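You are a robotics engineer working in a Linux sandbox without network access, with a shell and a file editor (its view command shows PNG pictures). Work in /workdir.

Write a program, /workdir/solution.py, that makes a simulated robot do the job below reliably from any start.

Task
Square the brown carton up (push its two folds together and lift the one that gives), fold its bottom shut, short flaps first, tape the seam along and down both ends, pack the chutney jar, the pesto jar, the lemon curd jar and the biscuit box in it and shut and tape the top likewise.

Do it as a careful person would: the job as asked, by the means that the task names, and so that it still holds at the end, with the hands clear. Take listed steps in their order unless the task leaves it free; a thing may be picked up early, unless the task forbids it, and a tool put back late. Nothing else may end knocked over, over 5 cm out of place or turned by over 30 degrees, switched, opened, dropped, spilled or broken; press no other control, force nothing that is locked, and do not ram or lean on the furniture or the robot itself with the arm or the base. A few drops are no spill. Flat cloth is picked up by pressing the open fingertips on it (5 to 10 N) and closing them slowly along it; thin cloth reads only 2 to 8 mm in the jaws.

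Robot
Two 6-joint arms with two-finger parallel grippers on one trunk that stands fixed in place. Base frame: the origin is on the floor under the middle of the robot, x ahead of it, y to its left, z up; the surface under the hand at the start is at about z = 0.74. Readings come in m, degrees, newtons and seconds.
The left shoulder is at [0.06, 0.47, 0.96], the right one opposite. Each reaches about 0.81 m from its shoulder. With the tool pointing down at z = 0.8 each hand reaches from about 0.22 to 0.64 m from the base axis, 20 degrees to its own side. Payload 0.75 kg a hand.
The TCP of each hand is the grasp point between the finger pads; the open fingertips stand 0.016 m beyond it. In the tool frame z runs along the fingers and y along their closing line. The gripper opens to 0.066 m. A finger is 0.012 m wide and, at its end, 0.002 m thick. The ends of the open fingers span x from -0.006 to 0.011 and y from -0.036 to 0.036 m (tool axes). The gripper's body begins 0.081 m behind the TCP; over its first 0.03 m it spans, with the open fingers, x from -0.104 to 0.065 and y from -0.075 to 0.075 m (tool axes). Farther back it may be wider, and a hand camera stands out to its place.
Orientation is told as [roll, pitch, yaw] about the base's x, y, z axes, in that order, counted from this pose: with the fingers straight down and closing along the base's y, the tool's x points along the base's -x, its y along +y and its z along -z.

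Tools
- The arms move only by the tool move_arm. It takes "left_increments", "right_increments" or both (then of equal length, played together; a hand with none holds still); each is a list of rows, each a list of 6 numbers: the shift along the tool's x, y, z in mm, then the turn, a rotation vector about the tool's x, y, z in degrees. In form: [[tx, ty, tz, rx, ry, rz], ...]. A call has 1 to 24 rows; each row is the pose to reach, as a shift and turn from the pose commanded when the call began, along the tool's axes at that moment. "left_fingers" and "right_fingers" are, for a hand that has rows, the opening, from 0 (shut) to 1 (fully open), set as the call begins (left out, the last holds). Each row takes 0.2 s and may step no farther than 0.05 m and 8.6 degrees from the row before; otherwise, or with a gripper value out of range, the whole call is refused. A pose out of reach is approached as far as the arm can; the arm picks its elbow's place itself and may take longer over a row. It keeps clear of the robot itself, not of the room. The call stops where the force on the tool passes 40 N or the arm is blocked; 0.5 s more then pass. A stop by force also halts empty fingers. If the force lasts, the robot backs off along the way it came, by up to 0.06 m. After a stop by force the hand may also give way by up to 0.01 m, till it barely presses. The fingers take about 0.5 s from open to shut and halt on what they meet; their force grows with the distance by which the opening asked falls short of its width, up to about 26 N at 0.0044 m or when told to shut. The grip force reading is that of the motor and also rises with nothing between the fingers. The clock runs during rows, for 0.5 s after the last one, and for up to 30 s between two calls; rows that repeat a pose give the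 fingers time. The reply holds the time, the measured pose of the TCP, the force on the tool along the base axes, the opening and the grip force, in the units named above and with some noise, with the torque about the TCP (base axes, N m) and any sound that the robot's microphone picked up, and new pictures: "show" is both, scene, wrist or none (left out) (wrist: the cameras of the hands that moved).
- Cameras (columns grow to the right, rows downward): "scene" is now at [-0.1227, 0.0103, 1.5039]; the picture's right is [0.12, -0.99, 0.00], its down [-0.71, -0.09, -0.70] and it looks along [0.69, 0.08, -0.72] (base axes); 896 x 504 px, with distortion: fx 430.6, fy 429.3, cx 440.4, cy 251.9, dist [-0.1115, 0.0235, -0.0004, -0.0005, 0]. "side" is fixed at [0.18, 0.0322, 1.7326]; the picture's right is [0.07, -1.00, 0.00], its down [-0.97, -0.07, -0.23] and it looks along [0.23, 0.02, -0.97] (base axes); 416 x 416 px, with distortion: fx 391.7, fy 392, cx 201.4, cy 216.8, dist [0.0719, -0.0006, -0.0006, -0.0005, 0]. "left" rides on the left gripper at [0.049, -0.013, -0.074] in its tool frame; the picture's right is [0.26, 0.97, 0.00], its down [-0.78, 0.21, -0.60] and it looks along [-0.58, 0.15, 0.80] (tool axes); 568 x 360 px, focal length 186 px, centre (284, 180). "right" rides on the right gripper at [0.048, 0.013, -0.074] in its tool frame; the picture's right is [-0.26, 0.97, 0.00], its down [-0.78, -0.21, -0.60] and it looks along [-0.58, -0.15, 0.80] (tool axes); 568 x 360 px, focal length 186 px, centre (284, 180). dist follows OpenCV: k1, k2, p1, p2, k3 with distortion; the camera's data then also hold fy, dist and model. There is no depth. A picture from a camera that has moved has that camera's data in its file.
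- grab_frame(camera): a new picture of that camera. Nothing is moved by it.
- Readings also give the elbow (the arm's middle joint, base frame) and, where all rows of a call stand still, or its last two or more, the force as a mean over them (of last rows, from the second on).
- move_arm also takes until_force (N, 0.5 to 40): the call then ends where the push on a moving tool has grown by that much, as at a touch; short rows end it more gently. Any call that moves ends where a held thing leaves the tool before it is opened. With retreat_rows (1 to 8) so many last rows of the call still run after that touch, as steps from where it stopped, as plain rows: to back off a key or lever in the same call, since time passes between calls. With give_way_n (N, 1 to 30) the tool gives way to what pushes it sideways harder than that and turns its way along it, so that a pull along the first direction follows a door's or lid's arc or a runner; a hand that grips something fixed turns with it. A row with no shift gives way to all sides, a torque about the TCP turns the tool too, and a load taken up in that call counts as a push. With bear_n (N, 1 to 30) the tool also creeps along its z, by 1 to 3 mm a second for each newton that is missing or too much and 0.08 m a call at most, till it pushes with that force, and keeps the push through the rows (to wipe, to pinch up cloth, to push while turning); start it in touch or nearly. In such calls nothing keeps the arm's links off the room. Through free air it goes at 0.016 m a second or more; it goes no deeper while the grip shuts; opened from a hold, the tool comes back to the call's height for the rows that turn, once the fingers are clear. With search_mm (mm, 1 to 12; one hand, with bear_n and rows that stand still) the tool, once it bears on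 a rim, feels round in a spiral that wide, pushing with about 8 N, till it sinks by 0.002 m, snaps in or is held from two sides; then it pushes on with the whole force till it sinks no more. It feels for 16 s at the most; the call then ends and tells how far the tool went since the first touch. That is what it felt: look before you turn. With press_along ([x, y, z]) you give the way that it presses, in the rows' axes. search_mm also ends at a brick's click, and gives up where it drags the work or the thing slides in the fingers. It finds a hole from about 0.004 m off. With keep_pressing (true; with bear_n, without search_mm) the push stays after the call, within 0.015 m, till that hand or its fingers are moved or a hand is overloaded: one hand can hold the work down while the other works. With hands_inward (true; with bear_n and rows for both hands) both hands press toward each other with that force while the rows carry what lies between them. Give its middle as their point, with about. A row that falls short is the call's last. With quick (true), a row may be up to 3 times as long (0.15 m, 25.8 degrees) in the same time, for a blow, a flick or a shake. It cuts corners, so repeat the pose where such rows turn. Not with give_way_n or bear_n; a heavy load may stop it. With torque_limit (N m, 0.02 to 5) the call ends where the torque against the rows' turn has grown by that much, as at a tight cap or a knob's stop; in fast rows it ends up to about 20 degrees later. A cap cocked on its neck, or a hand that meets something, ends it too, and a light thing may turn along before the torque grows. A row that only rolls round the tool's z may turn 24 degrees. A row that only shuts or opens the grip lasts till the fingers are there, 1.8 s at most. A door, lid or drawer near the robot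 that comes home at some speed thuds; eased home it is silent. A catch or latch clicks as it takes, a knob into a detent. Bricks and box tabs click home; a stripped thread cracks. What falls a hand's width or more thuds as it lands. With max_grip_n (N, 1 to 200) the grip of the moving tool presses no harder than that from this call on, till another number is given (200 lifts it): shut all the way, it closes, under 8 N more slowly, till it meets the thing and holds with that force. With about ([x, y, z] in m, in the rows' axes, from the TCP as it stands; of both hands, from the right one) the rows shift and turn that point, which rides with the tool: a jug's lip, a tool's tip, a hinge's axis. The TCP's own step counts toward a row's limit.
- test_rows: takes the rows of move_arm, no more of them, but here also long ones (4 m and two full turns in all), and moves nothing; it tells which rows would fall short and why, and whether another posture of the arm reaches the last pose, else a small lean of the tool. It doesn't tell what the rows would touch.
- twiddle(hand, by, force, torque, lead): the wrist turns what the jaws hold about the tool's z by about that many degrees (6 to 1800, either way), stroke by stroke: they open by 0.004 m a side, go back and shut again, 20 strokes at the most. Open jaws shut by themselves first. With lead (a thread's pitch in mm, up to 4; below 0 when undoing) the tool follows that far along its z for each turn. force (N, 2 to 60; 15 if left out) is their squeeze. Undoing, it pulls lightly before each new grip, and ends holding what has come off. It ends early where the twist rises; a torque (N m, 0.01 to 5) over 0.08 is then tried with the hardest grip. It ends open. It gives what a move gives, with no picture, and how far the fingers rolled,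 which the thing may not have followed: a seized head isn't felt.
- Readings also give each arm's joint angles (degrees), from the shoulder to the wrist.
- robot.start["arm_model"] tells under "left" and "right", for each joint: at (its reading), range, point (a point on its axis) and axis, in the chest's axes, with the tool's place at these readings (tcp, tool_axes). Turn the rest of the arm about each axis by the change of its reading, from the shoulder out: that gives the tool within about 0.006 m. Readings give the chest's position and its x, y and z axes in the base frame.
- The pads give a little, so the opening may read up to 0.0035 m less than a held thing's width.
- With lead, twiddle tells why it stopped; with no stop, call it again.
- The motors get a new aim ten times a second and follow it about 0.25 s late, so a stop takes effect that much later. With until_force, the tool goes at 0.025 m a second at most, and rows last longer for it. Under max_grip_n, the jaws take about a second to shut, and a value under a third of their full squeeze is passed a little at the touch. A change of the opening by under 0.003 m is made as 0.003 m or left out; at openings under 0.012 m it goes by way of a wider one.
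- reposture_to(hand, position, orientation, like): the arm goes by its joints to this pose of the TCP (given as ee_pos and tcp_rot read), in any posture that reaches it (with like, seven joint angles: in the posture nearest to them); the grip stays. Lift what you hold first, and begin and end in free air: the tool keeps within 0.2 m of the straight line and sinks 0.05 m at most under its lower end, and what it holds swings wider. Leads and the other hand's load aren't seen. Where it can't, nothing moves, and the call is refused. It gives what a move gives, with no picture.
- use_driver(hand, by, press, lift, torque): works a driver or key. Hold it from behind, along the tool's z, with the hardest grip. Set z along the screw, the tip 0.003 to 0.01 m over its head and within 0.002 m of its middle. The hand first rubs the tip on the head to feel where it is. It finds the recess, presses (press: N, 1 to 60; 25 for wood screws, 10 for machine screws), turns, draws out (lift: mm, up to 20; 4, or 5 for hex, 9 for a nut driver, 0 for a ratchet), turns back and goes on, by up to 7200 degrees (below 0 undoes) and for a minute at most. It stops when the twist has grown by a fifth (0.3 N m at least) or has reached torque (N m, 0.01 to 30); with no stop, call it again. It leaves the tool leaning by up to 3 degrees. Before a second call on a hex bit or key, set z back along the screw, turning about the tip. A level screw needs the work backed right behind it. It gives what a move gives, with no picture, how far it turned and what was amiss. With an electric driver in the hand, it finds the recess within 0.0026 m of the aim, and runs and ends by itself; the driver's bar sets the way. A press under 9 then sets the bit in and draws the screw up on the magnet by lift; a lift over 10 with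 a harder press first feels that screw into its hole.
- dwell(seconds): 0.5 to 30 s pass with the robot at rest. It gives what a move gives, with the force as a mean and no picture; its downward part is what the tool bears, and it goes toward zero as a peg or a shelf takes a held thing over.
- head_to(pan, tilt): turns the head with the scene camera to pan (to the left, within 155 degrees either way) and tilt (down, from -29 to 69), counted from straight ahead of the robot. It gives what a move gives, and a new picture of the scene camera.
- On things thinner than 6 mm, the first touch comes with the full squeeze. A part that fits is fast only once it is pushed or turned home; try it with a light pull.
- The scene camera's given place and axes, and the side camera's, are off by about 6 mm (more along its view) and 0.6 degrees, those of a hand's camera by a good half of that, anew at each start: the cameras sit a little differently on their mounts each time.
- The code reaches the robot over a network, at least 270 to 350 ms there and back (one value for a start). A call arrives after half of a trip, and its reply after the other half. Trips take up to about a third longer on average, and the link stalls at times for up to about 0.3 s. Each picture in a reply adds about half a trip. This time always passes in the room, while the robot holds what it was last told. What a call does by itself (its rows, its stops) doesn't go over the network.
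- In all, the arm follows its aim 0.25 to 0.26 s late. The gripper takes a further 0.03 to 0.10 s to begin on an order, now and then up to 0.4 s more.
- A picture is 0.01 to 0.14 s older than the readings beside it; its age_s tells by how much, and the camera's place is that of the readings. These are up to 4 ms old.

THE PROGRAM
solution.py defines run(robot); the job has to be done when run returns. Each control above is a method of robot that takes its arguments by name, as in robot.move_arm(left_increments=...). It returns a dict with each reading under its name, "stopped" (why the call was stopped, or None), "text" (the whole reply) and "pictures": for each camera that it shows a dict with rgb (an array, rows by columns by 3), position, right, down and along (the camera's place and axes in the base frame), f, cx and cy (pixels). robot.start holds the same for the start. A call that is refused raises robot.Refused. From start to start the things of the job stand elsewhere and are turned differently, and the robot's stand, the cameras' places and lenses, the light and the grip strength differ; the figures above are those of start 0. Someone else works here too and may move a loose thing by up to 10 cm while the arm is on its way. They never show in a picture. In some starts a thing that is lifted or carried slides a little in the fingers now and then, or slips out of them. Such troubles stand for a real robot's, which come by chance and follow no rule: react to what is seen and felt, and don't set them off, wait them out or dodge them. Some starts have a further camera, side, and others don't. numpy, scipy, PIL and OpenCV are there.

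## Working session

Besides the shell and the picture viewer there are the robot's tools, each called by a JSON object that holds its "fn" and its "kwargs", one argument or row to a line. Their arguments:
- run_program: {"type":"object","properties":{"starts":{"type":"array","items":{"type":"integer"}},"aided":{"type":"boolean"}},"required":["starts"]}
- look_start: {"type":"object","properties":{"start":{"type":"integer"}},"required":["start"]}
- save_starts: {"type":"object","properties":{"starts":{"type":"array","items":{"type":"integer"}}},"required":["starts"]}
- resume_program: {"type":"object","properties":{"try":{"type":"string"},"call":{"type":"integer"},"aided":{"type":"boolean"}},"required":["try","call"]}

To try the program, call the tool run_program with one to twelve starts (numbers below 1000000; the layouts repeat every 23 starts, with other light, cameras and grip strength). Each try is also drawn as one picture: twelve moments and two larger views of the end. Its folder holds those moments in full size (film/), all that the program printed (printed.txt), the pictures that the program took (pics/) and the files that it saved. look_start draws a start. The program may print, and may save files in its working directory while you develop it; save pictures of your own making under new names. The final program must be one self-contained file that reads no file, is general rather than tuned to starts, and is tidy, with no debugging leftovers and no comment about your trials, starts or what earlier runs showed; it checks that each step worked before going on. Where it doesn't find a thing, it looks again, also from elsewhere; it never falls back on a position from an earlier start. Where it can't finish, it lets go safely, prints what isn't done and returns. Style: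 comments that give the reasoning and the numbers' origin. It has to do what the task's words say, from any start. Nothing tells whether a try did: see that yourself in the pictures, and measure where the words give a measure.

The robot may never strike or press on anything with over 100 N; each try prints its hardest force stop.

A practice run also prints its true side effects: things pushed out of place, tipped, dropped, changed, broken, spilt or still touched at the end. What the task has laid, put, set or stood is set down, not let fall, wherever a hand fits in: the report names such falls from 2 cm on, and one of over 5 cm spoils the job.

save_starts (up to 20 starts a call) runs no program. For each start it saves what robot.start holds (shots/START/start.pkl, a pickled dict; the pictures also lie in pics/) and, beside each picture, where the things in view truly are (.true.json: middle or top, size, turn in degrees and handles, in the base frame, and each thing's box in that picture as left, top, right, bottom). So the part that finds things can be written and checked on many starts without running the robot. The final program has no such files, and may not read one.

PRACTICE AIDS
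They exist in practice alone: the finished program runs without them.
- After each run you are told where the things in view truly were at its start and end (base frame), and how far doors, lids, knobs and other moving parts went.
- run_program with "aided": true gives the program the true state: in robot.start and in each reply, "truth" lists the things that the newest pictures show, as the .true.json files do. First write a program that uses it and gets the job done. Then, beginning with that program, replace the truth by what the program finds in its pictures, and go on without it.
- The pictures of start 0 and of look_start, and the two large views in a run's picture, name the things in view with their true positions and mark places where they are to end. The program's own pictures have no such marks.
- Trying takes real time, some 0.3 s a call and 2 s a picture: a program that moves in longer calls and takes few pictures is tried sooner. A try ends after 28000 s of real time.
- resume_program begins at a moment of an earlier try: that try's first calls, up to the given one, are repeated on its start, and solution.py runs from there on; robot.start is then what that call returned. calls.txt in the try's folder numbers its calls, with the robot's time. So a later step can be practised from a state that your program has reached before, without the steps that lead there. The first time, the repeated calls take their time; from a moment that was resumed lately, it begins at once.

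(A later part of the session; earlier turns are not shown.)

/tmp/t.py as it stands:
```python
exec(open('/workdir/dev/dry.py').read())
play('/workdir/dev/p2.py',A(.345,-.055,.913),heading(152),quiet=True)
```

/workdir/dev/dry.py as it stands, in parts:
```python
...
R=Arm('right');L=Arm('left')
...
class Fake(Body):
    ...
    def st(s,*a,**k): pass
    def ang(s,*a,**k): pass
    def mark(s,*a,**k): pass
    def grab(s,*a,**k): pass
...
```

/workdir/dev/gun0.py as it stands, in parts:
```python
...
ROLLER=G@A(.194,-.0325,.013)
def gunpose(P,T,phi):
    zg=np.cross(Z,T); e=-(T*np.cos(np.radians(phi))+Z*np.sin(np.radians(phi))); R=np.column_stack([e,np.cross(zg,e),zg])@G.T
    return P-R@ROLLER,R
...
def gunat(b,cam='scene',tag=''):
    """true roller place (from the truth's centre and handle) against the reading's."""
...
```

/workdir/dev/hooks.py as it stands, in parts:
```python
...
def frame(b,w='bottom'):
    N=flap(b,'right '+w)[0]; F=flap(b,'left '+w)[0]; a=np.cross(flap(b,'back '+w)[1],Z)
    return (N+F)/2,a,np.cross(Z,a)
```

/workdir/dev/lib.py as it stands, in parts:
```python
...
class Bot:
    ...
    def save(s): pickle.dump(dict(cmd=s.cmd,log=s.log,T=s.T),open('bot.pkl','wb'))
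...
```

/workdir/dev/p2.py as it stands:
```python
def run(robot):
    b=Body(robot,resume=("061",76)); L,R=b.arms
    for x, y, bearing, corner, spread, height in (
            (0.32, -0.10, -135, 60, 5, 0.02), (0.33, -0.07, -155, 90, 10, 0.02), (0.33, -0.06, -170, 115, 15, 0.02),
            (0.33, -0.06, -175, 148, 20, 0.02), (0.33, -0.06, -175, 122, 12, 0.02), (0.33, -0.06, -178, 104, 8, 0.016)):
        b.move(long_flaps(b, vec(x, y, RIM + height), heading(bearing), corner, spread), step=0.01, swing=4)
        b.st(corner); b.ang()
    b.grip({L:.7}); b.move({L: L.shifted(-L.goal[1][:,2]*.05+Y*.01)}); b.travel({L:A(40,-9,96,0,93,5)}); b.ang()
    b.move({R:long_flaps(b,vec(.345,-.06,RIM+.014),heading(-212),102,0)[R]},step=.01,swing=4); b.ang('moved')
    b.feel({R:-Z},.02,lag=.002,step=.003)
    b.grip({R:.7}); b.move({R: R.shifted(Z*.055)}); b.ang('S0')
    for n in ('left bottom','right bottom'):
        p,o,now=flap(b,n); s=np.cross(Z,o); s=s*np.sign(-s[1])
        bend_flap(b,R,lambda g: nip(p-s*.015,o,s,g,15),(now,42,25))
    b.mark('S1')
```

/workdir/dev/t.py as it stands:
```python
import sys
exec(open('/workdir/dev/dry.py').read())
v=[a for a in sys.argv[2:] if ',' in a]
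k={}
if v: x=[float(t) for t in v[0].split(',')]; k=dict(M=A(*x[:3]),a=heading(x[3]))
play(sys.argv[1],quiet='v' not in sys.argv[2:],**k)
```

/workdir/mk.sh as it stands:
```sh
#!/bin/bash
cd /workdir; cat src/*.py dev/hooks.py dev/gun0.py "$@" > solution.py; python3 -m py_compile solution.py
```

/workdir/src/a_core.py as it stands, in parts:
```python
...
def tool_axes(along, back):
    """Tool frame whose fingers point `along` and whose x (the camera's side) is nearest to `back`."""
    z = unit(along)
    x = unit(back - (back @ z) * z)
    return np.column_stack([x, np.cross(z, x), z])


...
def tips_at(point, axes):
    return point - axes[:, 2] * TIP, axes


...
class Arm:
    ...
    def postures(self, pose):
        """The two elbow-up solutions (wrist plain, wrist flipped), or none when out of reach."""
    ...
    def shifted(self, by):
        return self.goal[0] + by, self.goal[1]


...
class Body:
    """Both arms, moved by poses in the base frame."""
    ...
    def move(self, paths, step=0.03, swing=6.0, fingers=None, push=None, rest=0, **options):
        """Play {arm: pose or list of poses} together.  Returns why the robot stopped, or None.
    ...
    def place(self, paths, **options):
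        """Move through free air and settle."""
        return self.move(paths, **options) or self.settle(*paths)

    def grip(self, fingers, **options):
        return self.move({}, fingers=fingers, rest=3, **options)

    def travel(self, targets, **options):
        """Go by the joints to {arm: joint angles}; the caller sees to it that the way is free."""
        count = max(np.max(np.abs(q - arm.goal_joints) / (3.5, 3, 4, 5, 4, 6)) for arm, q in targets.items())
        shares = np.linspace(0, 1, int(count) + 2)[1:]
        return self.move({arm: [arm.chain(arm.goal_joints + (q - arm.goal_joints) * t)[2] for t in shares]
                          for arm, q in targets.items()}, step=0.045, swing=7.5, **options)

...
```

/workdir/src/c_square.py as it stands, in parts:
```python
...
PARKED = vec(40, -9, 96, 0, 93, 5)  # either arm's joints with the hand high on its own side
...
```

{"fn": "resume_program", "kwargs": {
  "try": "078_start0",
  "call": 257,
  "aided": true
}}

```text
start 0: the program ran to its end; ended at 365 s after 15 calls; force stops 0; side effects: carton back bottom is still touched; carton front bottom is still touched; tape gun is still touched; picture: runs/079_start0/film.png
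truly, at the start (base frame, m): brown carton middle [0.358, 0.006, 0.742], turned -72.0 degrees; chutney jar middle [0.684, 0.192, 0.778], turned 73.0 degrees; brown carton inside top [0.316, -0.008, 0.818], turned -72.0 degrees; pesto jar middle [0.605, 0.204, 0.778], turned 82.0 degrees; lemon curd jar middle [0.526, 0.217, 0.778], turned 91.0 degrees; biscuit box middle [0.447, 0.229, 0.774], turned 81.0 degrees; brown carton back bottom flap middle [0.319, -0.164, 0.751], turned to 0.0 degrees (shut 90.0, open 0.0); brown carton back wall middle [0.404, -0.137, 0.751], turned to 178.0 degrees (shut 90.0, open 0.0); brown carton front bottom flap middle [0.274, -0.021, 0.742], turned to 0.0 degrees (shut 90.0, open 0.0); brown carton left bottom flap middle [0.27, 0.004, 0.748], turned to 0.0 degrees (shut 90.0, open 0.0); brown carton left wall middle [0.351, 0.03, 0.748], turned to 2.0 degrees (shut 90.0, open 0.0); brown carton back top flap middle [0.488, -0.11, 0.751], turned to 0.0 degrees (shut 90.0, open 0.0); brown carton front top flap middle [0.443, 0.033, 0.742], turned to 0.0 degrees (shut 90.0, open 0.0); brown carton left top flap middle [0.432, 0.055, 0.748], turned to 0.0 degrees (shut 90.0, open 0.0); pantry tray middle [0.558, 0.212, 0.746], turned 81.0 degrees
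truly, at the end (base frame, m): brown carton middle [0.375, 0.005, 0.866], turned 149.0 degrees; chutney jar middle [0.684, 0.192, 0.778], turned 73.0 degrees; brown carton inside top [0.335, -0.061, 0.911], turned 149.0 degrees; pesto jar middle [0.605, 0.204, 0.778], turned 82.0 degrees; lemon curd jar middle [0.526, 0.217, 0.778], turned 91.0 degrees; biscuit box middle [0.447, 0.229, 0.774], turned 81.0 degrees; brown carton right bottom flap middle [0.277, -0.028, 0.913], turned to 90.0 degrees (shut 90.0, open 0.0); brown carton right wall middle [0.245, -0.007, 0.866], turned to 87.6 degrees (shut 90.0, open 0.0); brown carton back bottom flap middle [0.31, -0.091, 0.917], turned to 90.3 degrees (shut 90.0, open 0.0); red tape gun middle [0.425, -0.241, 1.149], turned 136.0 degrees; brown carton front bottom flap middle [0.355, -0.028, 0.918], turned to 89.1 degrees (shut 90.0, open 0.0); brown carton back wall middle [0.291, -0.124, 0.866], turned to 92.4 degrees (shut 90.0, open 0.0); brown carton left bottom flap middle [0.388, -0.091, 0.913], turned to 90.0 degrees (shut 90.0, open 0.0); brown carton right top flap middle [0.246, -0.007, 0.781], turned to 0.8 degrees (shut 90.0, open 0.0); brown carton back top flap middle [0.292, -0.122, 0.778], turned to 3.6 degrees (shut 90.0, open 0.0); pantry tray middle [0.558, 0.212, 0.746], turned 81.0 degrees
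truly, parts that move: brown carton back bottom flap turns from 90 (shut) to 0 (open) degrees: 0 at the start, 0 to 90.3 on the way, 90.3 at the end; brown carton back wall turns from 90 (shut) to 0 (open) degrees: 178 at the start, 92.4 to 178 on the way, 92.4 at the end; brown carton front bottom flap turns from 90 (shut) to 0 (open) degrees: 0 at the start, 0 to 89.2 on the way, 89.1 at the end; brown carton left bottom flap turns from 90 (shut) to 0 (open) degrees: 0 at the start, 0 to 90 on the way, 90 at the end; brown carton left wall turns from 90 (shut) to 0 (open) degrees: 2 at the start, 2 to 87.6 on the way, 87.6 at the end; brown carton back top flap turns from 90 (shut) to 0 (open) degrees: 0 at the start, 0 to 3.6 on the way, 3.6 at the end; brown carton front top flap turns from 90 (shut) to 0 (open) degrees: 0 at the start, 0 to 0 on the way, 0 at the end; brown carton left top flap turns from 90 (shut) to 0 (open) degrees: 0 at the start, 0 to 0 on the way, 0 at the end
```

```bash
cd /workdir && ./L | cut -c1-220 | grep -v "jar\|carton"; python3 dev/mont.py last scene 1.5 5 420,120,700,370 -5:; cp v/m.png v/a.png;  python3 dev/mont.py last left 1 4 100,100,500,360 -4:; python3 - <<'E'
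from PIL import Image
a=Image.open('v/a.png');b=Image.open('v/m.png');m=Image.new('RGB',(max(a.width,b.width),a.height+b.height));m.paste(a,(0,0));m.paste(b,(0,a.height));m.save('v/m.png')
E
```

```text
/workdir/runs/079_start0/ 04:59
  [258] heard: rip
   gun 90 #259 roller [ 0.345 -0.068  0.933] minus read [13. 13. -4.] lag [-1.  5.  4.] F [7. 4. 4.] yaw 127.0 93  {} []
   gun 0.02 #261 roller [ 0.34  -0.068  0.953] minus read [11. 13. -3.] lag [2. 4. 4.] F [-6. -6. -8.] yaw 127.0 93  {} []
   gun 0.04 #264 roller [ 0.341 -0.068  0.971] minus read [13. 12. -4.] lag [3. 3. 6.] F [ -7.  -6. -10.] yaw 132.0 92  {} []
   gun 0.08 #267 roller [ 0.339 -0.067  1.01 ] minus read [11. 13. -4.] lag [2. 3. 6.] F [ -7.  -6. -11.] yaw 132.0 92  {} []
  [269] heard: snap
   gun away #270 roller [ 0.369 -0.202  1.016] minus read [13.  9. -6.] lag [1. 3. 6.] F [9. 3. 1.] yaw 136.0 92  {} []
     biscuit box {'centre': [0.447, 0.229, 0.774], 'size': [0.045, 0.085, 0.06], 'yaw': 81.0, 'tilt': 0, 'foot_top_z': [0.744, 0.804]}
     pantry tray {'centre': [0.558, 0.212, 0.746], 'size': [0.11, 0.34, 0.012], 'yaw': 81.0, 'tilt': 0, 'foot_top_z': [0.74, 0.752]}
     red tape gun {'centre': [0.425, -0.241, 1.149], 'size': [0.307, 0.125, 0.058], 'yaw': 136.0, 'tilt': 92, 'foot_top_z': [0.988, 1.31], 'handles': [[0.42, -0.241, 1.244]]}
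/workdir/runs/079_start0 5 (2100, 375)
/workdir/runs/079_start0 4 (1600, 260)
```

View /workdir/v/m.png

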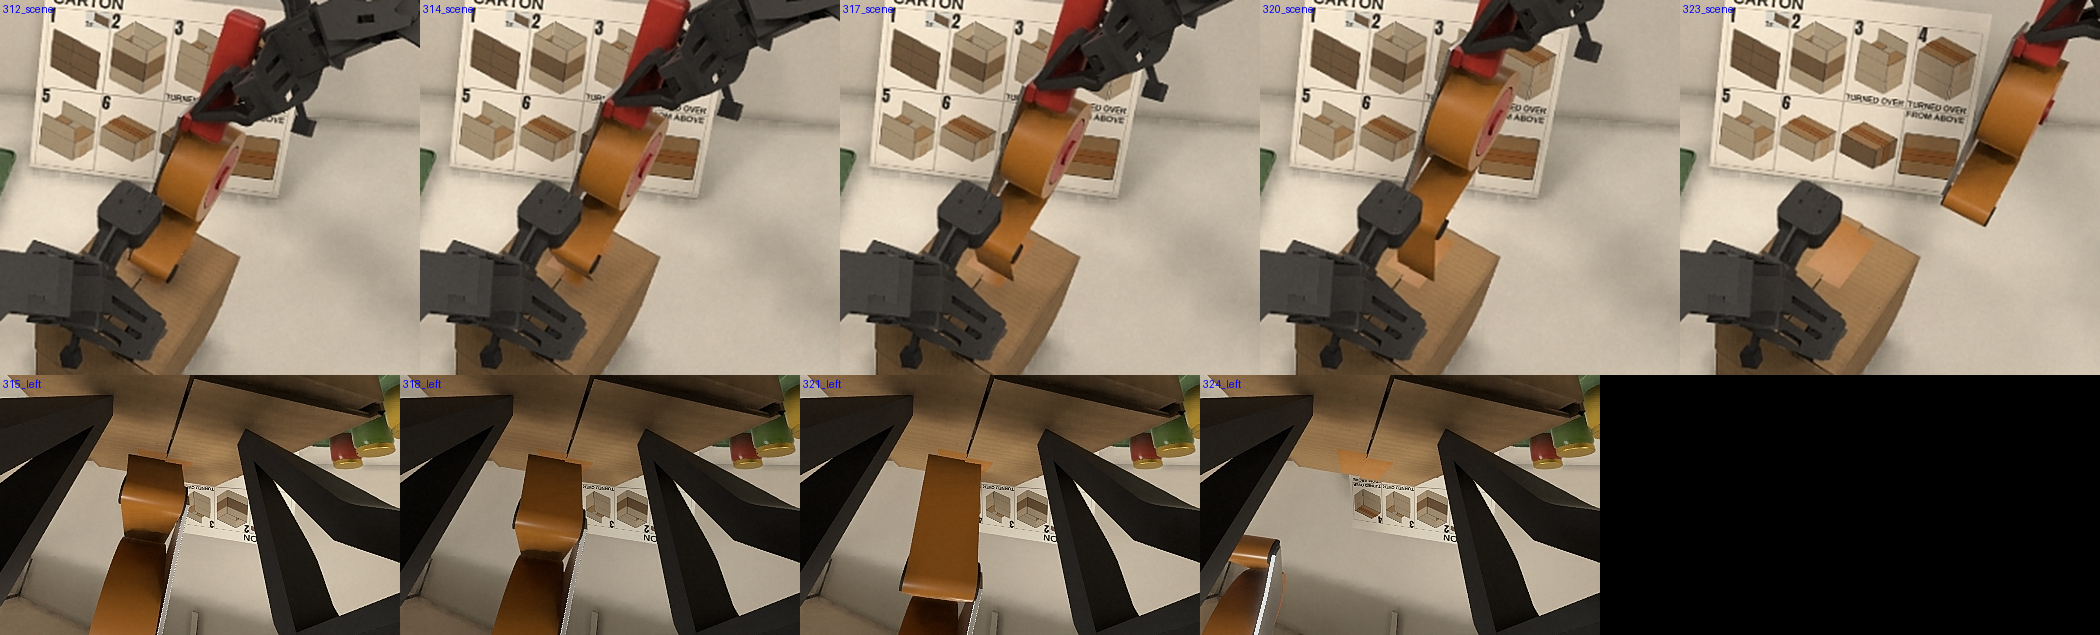

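```bash
cd /workdir
cat > dev/q8.py <<'E'
def run(robot):
    b=Body(robot,resume=("077",237)); L,R=b.arms; R.nose=ROLLER
    M,a,s=frame(b); top=M+Z*.006; O=top-b.extra.get('d',0)
    def at(x,z,phi): return gunpose(O+a*x+Z*z,a,phi)
    b.move({R:at(-.104,-.05,110)},step=.005,push={R:a*5},rest=2); gunat(b,tag='pressed'); b.ang(cam=None)
    for z in (-.03,-.01,.005,.02):
        b.move({R:at(-.104,z,110)},step=.005); gunat(b,tag=z)
    b.move({R:at(-.095,.02,100)},step=.005,push={R:a*0}); gunat(b,tag='over')
    b.move({R:at(-.095,.008,100)},step=.005,push={R:-Z*4}); gunat(b,tag='down')
    for x in (-.07,-.04,-.005):
        b.move({R:at(x,.008,100)},step=.005); gunat(b,tag=x)
    b.move({L:[L.shifted(Z*.03+a*.01),L.shifted(Z*.05+a*.05-s*.08)]},push={L:0*Z},step=.012); b.ang('left off')
    ax=tool_axes(s*np.sin(np.radians(50))-Z*np.cos(np.radians(50)),a)
    p=top-a*.05-s*.058
    b.move({L:L.shifted(-s*.08)},fingers={L:0})
    b.travel({L:L.postures((tips_at(p+Z*.04-s*.05,ax)))[0]})
    b.place({L:tips_at(p+Z*.02,ax)}); b.move({L:tips_at(p-Z*.002,ax)},step=.006,push={L:-Z*10}); b.st(); b.ang('left on')
    for x,phi in ((.03,85),(.06,65),(.09,45)):
        b.move({R:at(x,.008,phi)},step=.005,swing=3); gunat(b,tag=x)
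    b.mark('top')
    b.move({R:at(.118,.008,35)},step=.005,push={R:-Z*1}); gunat(b,tag='off edge')
    b.move({R:at(.118,-.008,35)},step=.005,push={R:-Z*0}); gunat(b,tag='below')
    b.move({R:at(.104,-.008,35)},step=.005,push={R:-a*5}); gunat(b,tag='wall')
    for z in (-.03,-.05):
        b.move({R:at(.104,z,35)},step=.005); gunat(b,tag=z); b.ang(cam=None)
    b.mark('end')
E
UP=.006 python3 dev/t.py dev/q8.py v
```

```text
r    22    18    80    44    61   -44 [ 0.501 -0.15   1.038] room 50 q5 61 step 1 rad 0.44 low 1.026 hh 0.190 
r    22    17    77    43    64   -42 [ 0.501 -0.15   1.058] room 53 q5 62 step 1 rad 0.44 low 1.031 hh 0.191 
r    22    17    74    42    67   -39 [ 0.501 -0.15   1.078] room 53 q5 64 step 1 rad 0.44 low 1.051 hh 0.185 
r    22    17    71    41    69   -37 [ 0.501 -0.15   1.093] room 53 q5 67 step 1 rad 0.44 low 1.071 hh 0.181 
r    22    17    68    40    71   -35 [ 0.501 -0.15   1.108] room 53 q5 69 step 1 rad 0.44 low 1.086 hh 0.177 
r    29    10    74    30    63   -32 [ 0.468 -0.13   1.122] room 54 q5 63 step 1 rad 0.41 low 1.098 hh 0.153 
r    29    10    77    31    61   -33 [ 0.468 -0.13   1.11 ] room 60 q5 61 step 1 rad 0.41 low 1.104 hh 0.153 
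r    32     7    80    30    59   -31 [ 0.446 -0.117  1.11 ] room 61 q5 59 step 1 rad 0.40 low 1.104 hh 0.129 
r    36     5    83    27    57   -27 [ 0.42  -0.102  1.11 ] room 63 q5 57 step 1 rad 0.38 low 1.104 hh 0.100 
r    41     2    86    24    54   -22 [ 0.39  -0.084  1.11 ] room 66 q5 54 step 1 rad 0.37 low 1.104 hh 0.067 
l    72     3   109   -32    45    59 [0.279 0.07  0.968] room 48 q5 45 step 3 rad 0.36 low 0.928 hh 0.074 
l    60    -5   118   -27    38    47 [0.32  0.139 0.968] room 60 q5 38 step 5 rad 0.31 low 0.968 hh 0.154 
l    35    46    49    50    83    -1 [0.431 0.008 0.959] room 24 q5 41 step 4 rad 0.33 low 0.923 hh 0.086 
l    40    49    48    50    78     1 [ 0.405 -0.035  0.939] room 21 q5 78 step 3 rad 0.56 low 0.911 hh 0.058 
l    40    50    51    51    76    -2 [ 0.405 -0.035  0.917] room 20 q5 76 step 1 rad 0.56 low 0.889 hh 0.059 
r    61    -1    88    -6    50     1 [ 0.32  -0.042  1.12 ] room 68 q5 50 step 2 rad 0.35 low 1.105 hh 0.065 
r    83     5    84   -40    61    24 [0.239 0.006 1.115] room 65 q5 50 step 2 rad 0.35 low 1.100 hh 0.073 
r    99    20    75   -59    76    31 [0.163 0.051 1.088] room 50 q5 61 step 1 rad 0.39 low 1.062 hh 0.080 
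r   105    31    65   -66    85    29 [0.117 0.078 1.067] room 39 q5 77 step 1 rad 0.46 low 1.038 hh 0.120 
r   105    31    67   -66    84    32 [0.117 0.078 1.051] room 39 q5 84 step 1 rad 0.50 low 1.022 hh 0.143 
r   104    29    71   -66    82    33 [0.129 0.07  1.051] room 39 q5 82 step 1 rad 0.49 low 1.022 hh 0.133 
r   104    30    73   -67    81    36 [0.129 0.07  1.029] room 40 q5 81 step 1 rad 0.49 low 1.000 hh 0.130 
r   104    31    75   -67    79    39 [0.129 0.07  1.009] room 39 q5 79 step 1 rad 0.49 low 0.980 hh 0.129 
```

```bash
cd /workdir && ./mk.sh dev/q8.py
```

```text
(no output)
```

{"fn": "resume_program", "kwargs": {
  "try": "077_start0",
  "call": 237,
  "aided": true
}}

```text
start 0: the program ran to its end; ended at 390 s after 44 calls; force stops 0; side effects: carton front bottom is still touched; tape gun is still touched; picture: runs/080_start0/film.png
truly, at the start (base frame, m): brown carton middle [0.358, 0.006, 0.742], turned -72.0 degrees; chutney jar middle [0.684, 0.192, 0.778], turned 73.0 degrees; brown carton inside top [0.316, -0.008, 0.818], turned -72.0 degrees; pesto jar middle [0.605, 0.204, 0.778], turned 82.0 degrees; lemon curd jar middle [0.526, 0.217, 0.778], turned 91.0 degrees; biscuit box middle [0.447, 0.229, 0.774], turned 81.0 degrees; brown carton back bottom flap middle [0.319, -0.164, 0.751], turned to 0.0 degrees (shut 90.0, open 0.0); brown carton back wall middle [0.404, -0.137, 0.751], turned to 178.0 degrees (shut 90.0, open 0.0); brown carton front bottom flap middle [0.274, -0.021, 0.742], turned to 0.0 degrees (shut 90.0, open 0.0); brown carton left bottom flap middle [0.27, 0.004, 0.748], turned to 0.0 degrees (shut 90.0, open 0.0); brown carton left wall middle [0.351, 0.03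, 0.748], turned to 2.0 degrees (shut 90.0, open 0.0); brown carton back top flap middle [0.488, -0.11, 0.751], turned to 0.0 degrees (shut 90.0, open 0.0); brown carton front top flap middle [0.443, 0.033, 0.742], turned to 0.0 degrees (shut 90.0, open 0.0); brown carton left top flap middle [0.432, 0.055, 0.748], turned to 0.0 degrees (shut 90.0, open 0.0); pantry tray middle [0.558, 0.212, 0.746], turned 81.0 degrees
truly, at the end (base frame, m): brown carton middle [0.375, 0.004, 0.866], turned 149.0 degrees; chutney jar middle [0.684, 0.192, 0.778], turned 73.0 degrees; brown carton inside top [0.335, -0.061, 0.911], turned 149.0 degrees; pesto jar middle [0.605, 0.204, 0.778], turned 82.0 degrees; lemon curd jar middle [0.526, 0.217, 0.778], turned 91.0 degrees; biscuit box middle [0.447, 0.229, 0.774], turned 81.0 degrees; brown carton front bottom flap middle [0.355, -0.028, 0.918], turned to 89.4 degrees (shut 90.0, open 0.0); brown carton left bottom flap middle [0.388, -0.091, 0.913], turned to 89.9 degrees (shut 90.0, open 0.0); red tape gun middle [0.155, 0.038, 0.992], turned -28.0 degrees; brown carton left wall middle [0.42, -0.112, 0.866], turned to 87.6 degrees (shut 90.0, open 0.0); brown carton back bottom flap middle [0.31, -0.091, 0.917], turned to 90.2 degrees (shut 90.0, open 0.0); brown carton right bottom flap middle [0.277, -0.028, 0.913], turned to 89.9 degrees (shut 90.0, open 0.0); brown carton back wall middle [0.29, -0.124, 0.866], turned to 92.4 degrees (shut 90.0, open 0.0); brown carton right wall middle [0.245, -0.007, 0.866], turned to 87.6 degrees (shut 90.0, open 0.0); brown carton back top flap middle [0.292, -0.122, 0.778], turned to 3.4 degrees (shut 90.0, open 0.0); brown carton right top flap middle [0.246, -0.008, 0.782],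 turned to 0.8 degrees (shut 90.0, open 0.0)
truly, parts that move: brown carton back bottom flap turns from 90 (shut) to 0 (open) degrees: 0 at the start, 0 to 90.3 on the way, 90.2 at the end; brown carton back wall turns from 90 (shut) to 0 (open) degrees: 178 at the start, 92.4 to 178 on the way, 92.4 at the end; brown carton front bottom flap turns from 90 (shut) to 0 (open) degrees: 0 at the start, 0 to 89.4 on the way, 89.4 at the end; brown carton left bottom flap turns from 90 (shut) to 0 (open) degrees: 0 at the start, 0 to 90 on the way, 89.9 at the end; brown carton left wall turns from 90 (shut) to 0 (open) degrees: 2 at the start, 2 to 87.6 on the way, 87.6 at the end; brown carton back top flap turns from 90 (shut) to 0 (open) degrees: 0 at the start, 0 to 3.6 on the way, 3.4 at the end; brown carton front top flap turns from 90 (shut) to 0 (open) degrees: 0 at the start, 0 to 2 on the way, -0 at the end; brown carton left top flap turns from 90 (shut) to 0 (open) degrees: 0 at the start, 0 to 0 on the way, 0 at the end
```

```bash
cd /workdir && ./L | cut -c1-220 ; python3 dev/mont.py last scene 1.0 4 300,100,700,480 -12:
```

```text
/workdir/runs/080_start0/ 05:04
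  [238] heard: rip
   gun pressed #239 roller [ 0.43  -0.121  0.86 ] minus read [ 20.   6. -15.] lag [-1.  3.  4.] F [15.  2. -2.] yaw 137.0 93  {} []
 #239 baB=90 baT=4 frB=88 leB=90 lw=88 riB=90 | c [0.375, 0.005, 0.866] 149.0 90 
   gun -0.03 #241 roller [ 0.43  -0.122  0.877] minus read [ 21.   4. -16.] lag [0. 3. 5.] F [  6.  -1. -10.] yaw 137.0 93  {} []
  [242] heard: rip
   gun -0.01 #243 roller [ 0.431 -0.119  0.899] minus read [ 22.   5. -15.] lag [-0.  2.  4.] F [ 5. -2. -9.] yaw 136.0 93  {} []
   gun 0.005 #245 roller [ 0.431 -0.119  0.913] minus read [ 23.   6. -15.] lag [-0.  2.  5.] F [ 3. -2. -9.] yaw 137.0 93  {} []
  [246] heard: rip
   gun 0.02 #247 roller [ 0.401 -0.097  0.941] minus read [ 12.  13. -11.] lag [ 19. -13.  -4.] F [-9. -3. -8.] yaw 143.0 92  {} []
   gun over #249 roller [ 0.413 -0.109  0.936] minus read [13. 12. -6.] lag [1. 2. 5.] F [10.  6. -1.] yaw 128.0 93  {} []
   gun down #251 roller [ 0.414 -0.111  0.931] minus read [12.  9. -7.] lag [-0.  2. -2.] F [8. 3. 7.] yaw 128.0 93  {} []
  [252] heard: rip
   gun -0.07 #253 roller [ 0.392 -0.098  0.932] minus read [12. 11. -6.] lag [-1.  3. -2.] F [8. 3. 7.] yaw 131.0 92  {} []
  [254] heard: rip
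   gun -0.04 #255 roller [ 0.366 -0.082  0.932] minus read [11. 11. -5.] lag [-2.  3. -1.] F [8. 3. 6.] yaw 129.0 93  {} []
  [256] heard: rip
   gun -0.005 #257 roller [ 0.336 -0.063  0.933] minus read [10. 13. -4.] lag [-3.  3. -1.] F [7. 4. 8.] yaw 127.0 93  {} []
left off #259 baB=90 frB=89 leB=90 lw=88 riB=90 | c [0.376, 0.007, 0.866] 149.0 90 
 #264 l tip[ 0.407 -0.033  0.918] lag[-2. -2. -1.] F[-4.  5. 17.] g0.0000 r tip[ 0.391 -0.088  1.11 ] lag[-1.  4. -0.] F[2. 2. 4.] g0.0216
left on #265 baB=90 baT=3 frB=89 leB=90 lw=88 riB=90 | c [0.375, 0.005, 0.866] 149.0 90 
  [266] heard: rip, rip, rip
   gun 0.03 #267 roller [ 0.297 -0.042  0.933] minus read [ 8. 18.  1.] lag [5. 5. 4.] F [ 0. -1. -5.] yaw -10.0 92  {} []
  [268] heard: rip, rip
   gun 0.06 #269 roller [ 0.268 -0.022  0.932] minus read [ 4. 20.  4.] lag [4. 2. 8.] F [-1. -8. -4.] yaw -26.0 91  {} []
  [270] heard: rip
   gun 0.09 #271 roller [ 0.231 -0.004  0.922] minus read [ 2. 21.  4.] lag [12.  1. 18.] F [  2. -10.  -7.] yaw -28.0 91  {} []
== MARK top 271
   gun off edge #273 roller [0.211 0.013 0.926] minus read [ 1. 24.  4.] lag [ 8.  1. 14.] F [  3. -11.  -6.] yaw -27.0 91  {} []
   gun below #275 roller [0.211 0.011 0.912] minus read [ 1. 22.  4.] lag [ 7.  2. 13.] F [-1.  2. -1.] yaw -27.0 91  {} []
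  [276] heard: rip
   gun wall #277 roller [0.23 0.   0.91] minus read [-2. 23.  2.] lag [-2.  6. 11.] F [-6. 14. -4.] yaw -28.0 91  {} []
   gun -0.03 #279 roller [0.231 0.    0.889] minus read [-1. 24.  2.] lag [-2.  6. 10.] F [-3.  3. -1.] yaw -28.0 91  {} []
 #279 baB=90 baT=3 frB=89 leB=90 lw=88 riB=90 | c [0.375, 0.005, 0.866] 149.0 90 
   gun -0.05 #281 roller [0.23  0.001 0.868] minus read [-3. 24. -1.] lag [-3.  6.  9.] F [-2.  0. -1.] yaw -28.0 91  {} []
 #281 baB=90 baT=3 frB=89 leB=90 lw=88 riB=90 | c [0.375, 0.004, 0.866] 149.0 90 
== MARK end 281
/workdir/runs/080_start0 12 (1600, 1140)
```

View /workdir/v/m.png

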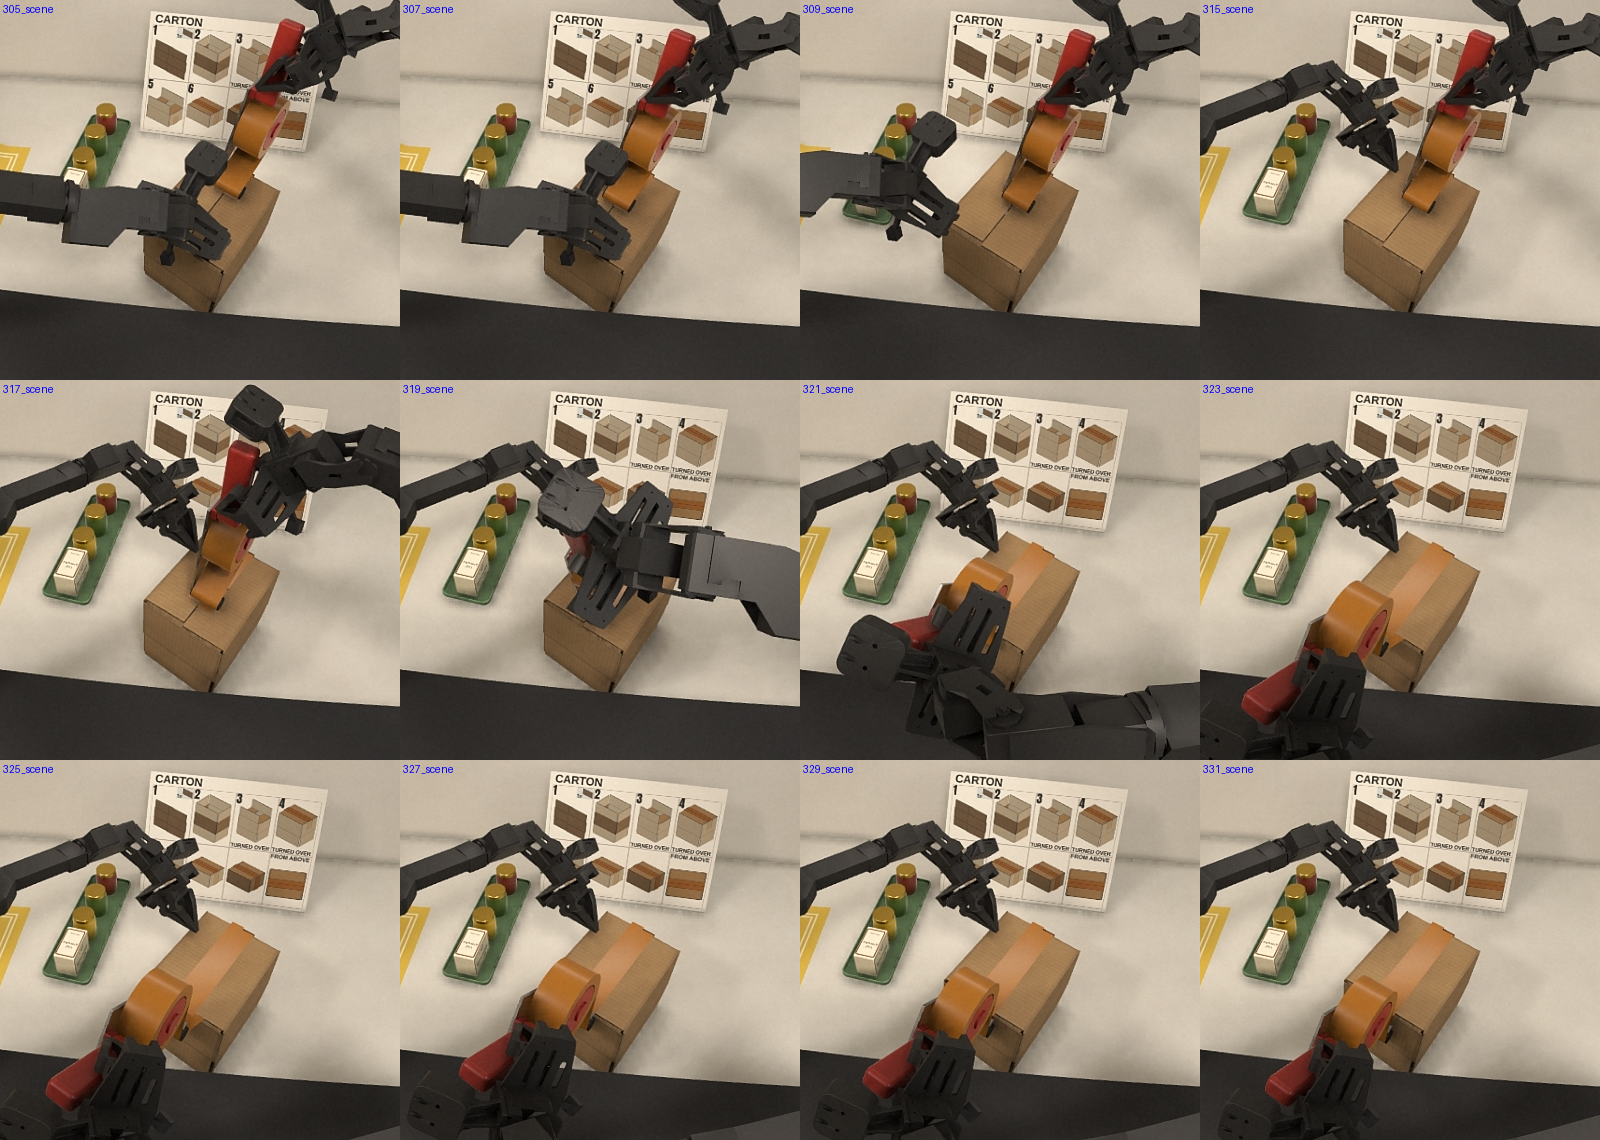

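```bash
cd /workdir
cat > dev/q9.py <<'E'
def run(robot):
    b=Body(robot,resume=("080",281)); L,R=b.arms; R.nose=ROLLER
    M,a,s=frame(b); top=M+Z*.006; O=top-b.extra.get('d',0)
    def at(x,z,phi): return gunpose(O+a*x+Z*z,a,phi)
    for x in (.098,.092):
        b.move({R:at(x,-.05,30)},step=.005); gunat(b,tag=x)
    for z in (-.065,-.08,-.05):
        b.move({R:at(.095,z,28)},step=.005); gunat(b,tag=z)
    for phi in (40,50,60,70):
        b.move({R:at(.1,-.045,phi)},step=.005,swing=2); gunat(b,tag=phi)
    b.move({R:at(.13,-.04,60)},step=.005,push={R:0*Z}); gunat(b,tag='off')
    b.move({R:at(.13,.05,60)},step=.01); gunat(b,tag='up')
    b.move({R:gunpose(O+Z*.08+s*.2,a,90)}); gunat(b,tag='away')
E
UP=.006 python3 dev/t.py dev/q9.py; ./mk.sh dev/q9.py
```

```text
(no output)
```

{"fn": "resume_program", "kwargs": {
  "try": "080_start0",
  "call": 281,
  "aided": true
}}

```text
start 0: the program ran to its end; ended at 423 s after 24 calls; force stops 0; side effects: carton front bottom is still touched; tape gun is still touched; picture: runs/081_start0/film.png
truly, at the start (base frame, m): brown carton middle [0.358, 0.006, 0.742], turned -72.0 degrees; chutney jar middle [0.684, 0.192, 0.778], turned 73.0 degrees; brown carton inside top [0.316, -0.008, 0.818], turned -72.0 degrees; pesto jar middle [0.605, 0.204, 0.778], turned 82.0 degrees; lemon curd jar middle [0.526, 0.217, 0.778], turned 91.0 degrees; biscuit box middle [0.447, 0.229, 0.774], turned 81.0 degrees; brown carton back bottom flap middle [0.319, -0.164, 0.751], turned to 0.0 degrees (shut 90.0, open 0.0); brown carton back wall middle [0.404, -0.137, 0.751], turned to 178.0 degrees (shut 90.0, open 0.0); brown carton front bottom flap middle [0.274, -0.021, 0.742], turned to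 0.0 degrees (shut 90.0, open 0.0); brown carton left bottom flap middle [0.27, 0.004, 0.748], turned to 0.0 degrees (shut 90.0, open 0.0); brown carton left wall middle [0.351, 0.03, 0.748], turned to 2.0 degrees (shut 90.0, open 0.0); brown carton back top flap middle [0.488, -0.11, 0.751], turned to 0.0 degrees (shut 90.0, open 0.0); brown carton front top flap middle [0.443, 0.033, 0.742], turned to 0.0 degrees (shut 90.0, open 0.0); brown carton left top flap middle [0.432, 0.055, 0.748], turned to 0.0 degrees (shut 90.0, open 0.0); pantry tray middle [0.558, 0.212, 0.746], turned 81.0 degrees
truly, at the end (base frame, m): brown carton middle [0.375, 0.004, 0.866], turned 149.0 degrees; chutney jar middle [0.684, 0.192, 0.778], turned 73.0 degrees; brown carton inside top [0.335, -0.062, 0.911], turned 149.0 degrees; pesto jar middle [0.605, 0.204, 0.778], turned 82.0 degrees; lemon curd jar middle [0.526, 0.217, 0.778], turned 91.0 degrees; biscuit box middle [0.447, 0.229, 0.774], turned 81.0 degrees; brown carton front bottom flap middle [0.355, -0.029, 0.917], turned to 89.4 degrees (shut 90.0, open 0.0); brown carton left bottom flap middle [0.388, -0.092, 0.913], turned to 89.8 degrees (shut 90.0, open 0.0); red tape gun middle [0.263, -0.258, 1.14], turned 87.0 degrees; brown carton left wall middle [0.42, -0.113, 0.866], turned to 87.6 degrees (shut 90.0, open 0.0); brown carton back bottom flap middle [0.31, -0.092, 0.917], turned to 90.1 degrees (shut 90.0, open 0.0); brown carton right bottom flap middle [0.277, -0.029, 0.913], turned to 89.8 degrees (shut 90.0, open 0.0); brown carton back wall middle [0.291, -0.125, 0.866], turned to 92.4 degrees (shut 90.0, open 0.0); brown carton right wall middle [0.245, -0.009, 0.866], turned to 87.6 degrees (shut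 90.0, open 0.0); brown carton back top flap middle [0.292, -0.123, 0.778], turned to 3.3 degrees (shut 90.0, open 0.0); brown carton right top flap middle [0.246, -0.009, 0.782], turned to 0.8 degrees (shut 90.0, open 0.0)
truly, parts that move: brown carton back bottom flap turns from 90 (shut) to 0 (open) degrees: 0 at the start, 0 to 90.3 on the way, 90.1 at the end; brown carton back wall turns from 90 (shut) to 0 (open) degrees: 178 at the start, 92.4 to 178 on the way, 92.4 at the end; brown carton front bottom flap turns from 90 (shut) to 0 (open) degrees: 0 at the start, 0 to 89.4 on the way, 89.4 at the end; brown carton left bottom flap turns from 90 (shut) to 0 (open) degrees: 0 at the start, 0 to 90 on the way, 89.8 at the end; brown carton left wall turns from 90 (shut) to 0 (open) degrees: 2 at the start, 2 to 87.6 on the way, 87.6 at the end; brown carton back top flap turns from 90 (shut) to 0 (open) degrees: 0 at the start, 0 to 3.6 on the way, 3.3 at the end; brown carton front top flap turns from 90 (shut) to 0 (open) degrees: 0 at the start, 0 to 0 on the way, 0 at the end; brown carton left top flap turns from 90 (shut) to 0 (open) degrees: 0 at the start, 0 to 0 on the way, 0 at the end
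```

```bash
cd /workdir && ./L | cut -c1-220 ; python3 dev/mont.py last scene 1.5 4 380,220,660,440 -12:
```

```text
/workdir/runs/081_start0/ 05:08
   gun 0.098 #283 roller [0.232 0.001 0.866] minus read [-3. 25. -1.] lag [-1.  4. 11.] F [ 0. -8. -4.] yaw -27.0 91  {} []
   gun 0.092 #285 roller [0.229 0.    0.857] minus read [-8. 28. -8.] lag [ 2.  4. 13.] F [-7. 12. -6.] yaw -27.0 91  {} []
   gun -0.065 #287 roller [0.232 0.001 0.846] minus read [-7. 27. -7.] lag [-1.  5. 10.] F [ 0. -8. -3.] yaw -28.0 91  {} []
   gun -0.08 #289 roller [0.231 0.    0.83 ] minus read [-7. 27. -8.] lag [-1.  5. 10.] F [-3.  2. -1.] yaw -28.0 91  {} []
   gun -0.05 #291 roller [0.231 0.001 0.859] minus read [-7. 27. -7.] lag [-1.  5. 12.] F [ -3.   4. -10.] yaw -28.0 91  {} []
   gun 40 #293 roller [0.23  0.001 0.867] minus read [-9. 28. -6.] lag [-6.  8. 10.] F [-4. 14. -5.] yaw -28.0 91  {} []
  [294] heard: snap
   gun 50 #295 roller [0.227 0.004 0.869] minus read [-9. 31. -5.] lag [-3.  8.  9.] F [-4. 13. -4.] yaw -26.0 91  {} []
   gun 60 #297 roller [0.225 0.005 0.873] minus read [-9. 28. -1.] lag [-1.  4.  8.] F [-3. 13. -3.] yaw -24.0 92  {} []
   gun 70 #299 roller [0.221 0.005 0.879] minus read [-11.  25.   0.] lag [1. 1. 5.] F [-3. 12.  0.] yaw -23.0 92  {} []
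   gun off #301 roller [0.191 0.024 0.878] minus read [-10.  29.  -2.] lag [6. 1. 8.] F [ 0. -9. -6.] yaw -24.0 92  {} []
   gun up #303 roller [0.191 0.023 0.969] minus read [-8. 28. -1.] lag [8. 1. 8.] F [  1. -10.  -9.] yaw -24.0 92  {} []
   gun away #305 roller [ 0.22  -0.223  1.001] minus read [ 4. 21. -1.] lag [1. 3. 6.] F [3. 4. 0.] yaw 87.0 93  {} []
/workdir/runs/081_start0 12 (1680, 990)
```

View /workdir/v/m.png

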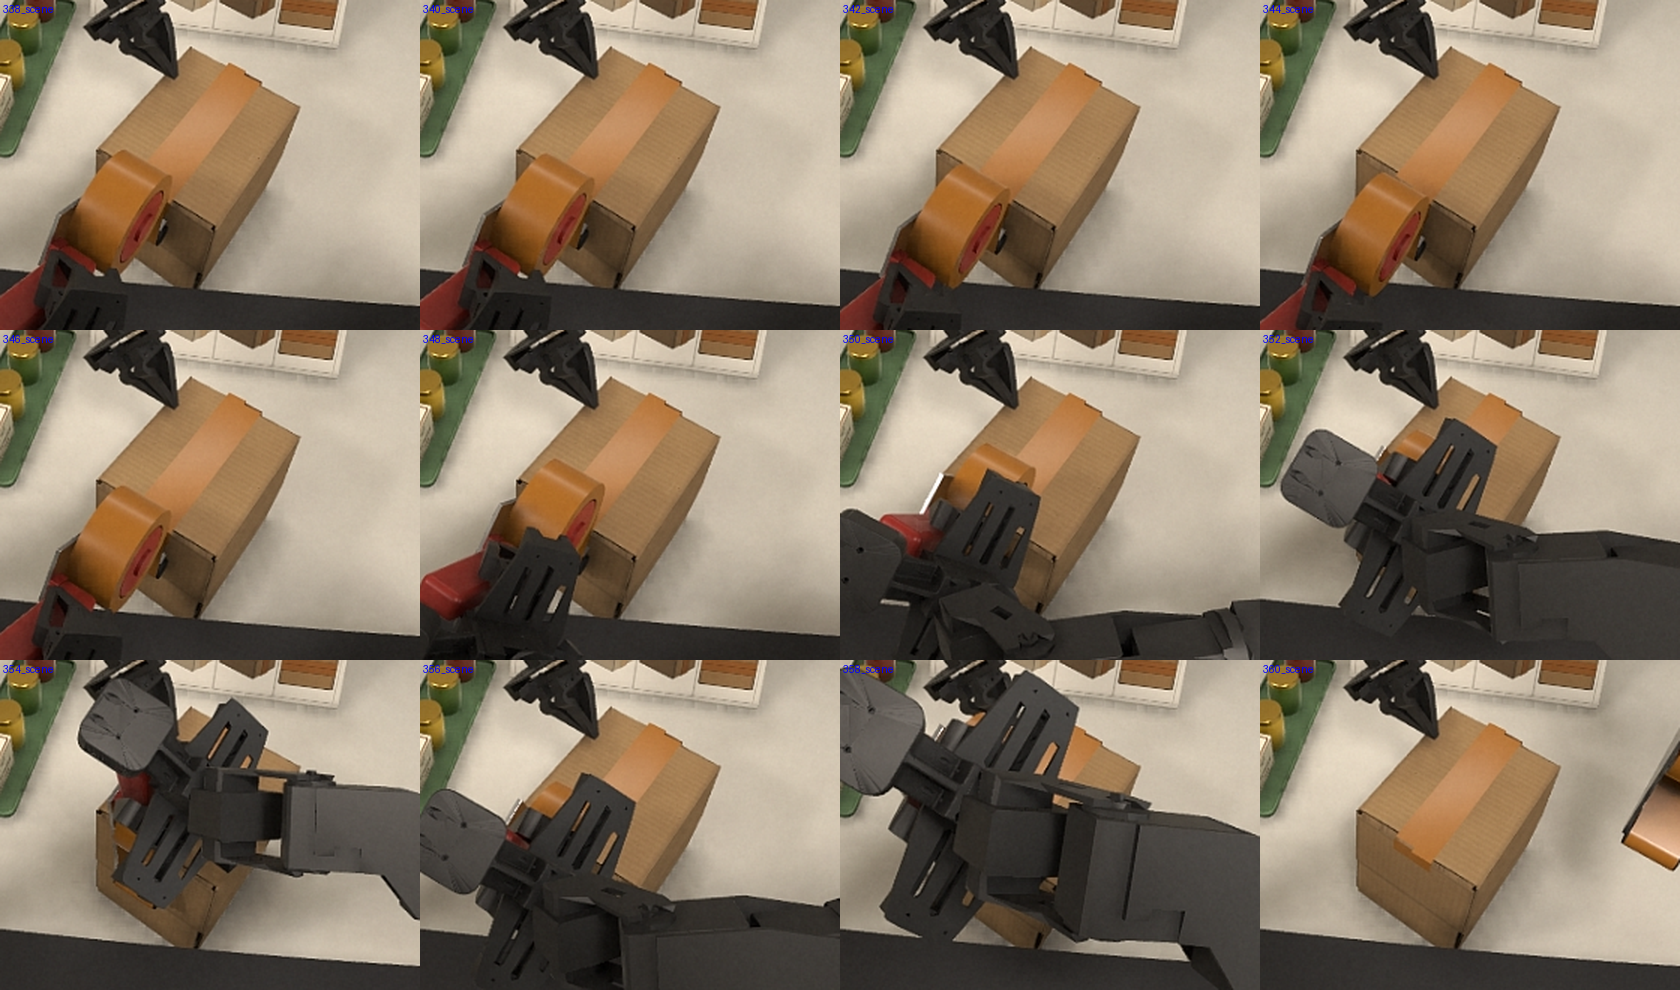

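```bash
cd /workdir && cat > dev/q9.py <<'E'
def run(robot):
    b=Body(robot,resume=("080",275)); L,R=b.arms; R.nose=ROLLER
    M,a,s=frame(b); top=M+Z*.006; O=top-b.extra.get('d',0)
    def at(x,z,phi): return gunpose(O+a*x+Z*z,a,phi)
    b.move({R:at(.094,-.0,30)},step=.005,push={R:-a*5}); gunat(b,tag='wall')
    for z in np.arange(-.008,-.075,-.008):
        b.move({R:at(.094,z,30)},step=.005); gunat(b,tag=round(z,3))
    for phi in (36,42,48,54):
        b.move({R:at(.097,-.06,phi)},step=.005,swing=2); gunat(b,tag=phi)
    b.move({R:at(.13,-.04,50)},step=.005,push={R:0*Z})
    b.move({R:at(.13,.05,60)},step=.01)
    b.move({R:gunpose(O+Z*.08+s*.2,a,90)}); gunat(b,tag='away')
    b.move({L:L.shifted(Z*.06-s*.05)},push={L:0*Z}); b.travel({L:PARKED}); b.ang('taped'); b.grab('side')
E
UP=.006 python3 dev/t.py dev/q9.py; ./mk.sh dev/q9.py
```

```text
(no output)
```

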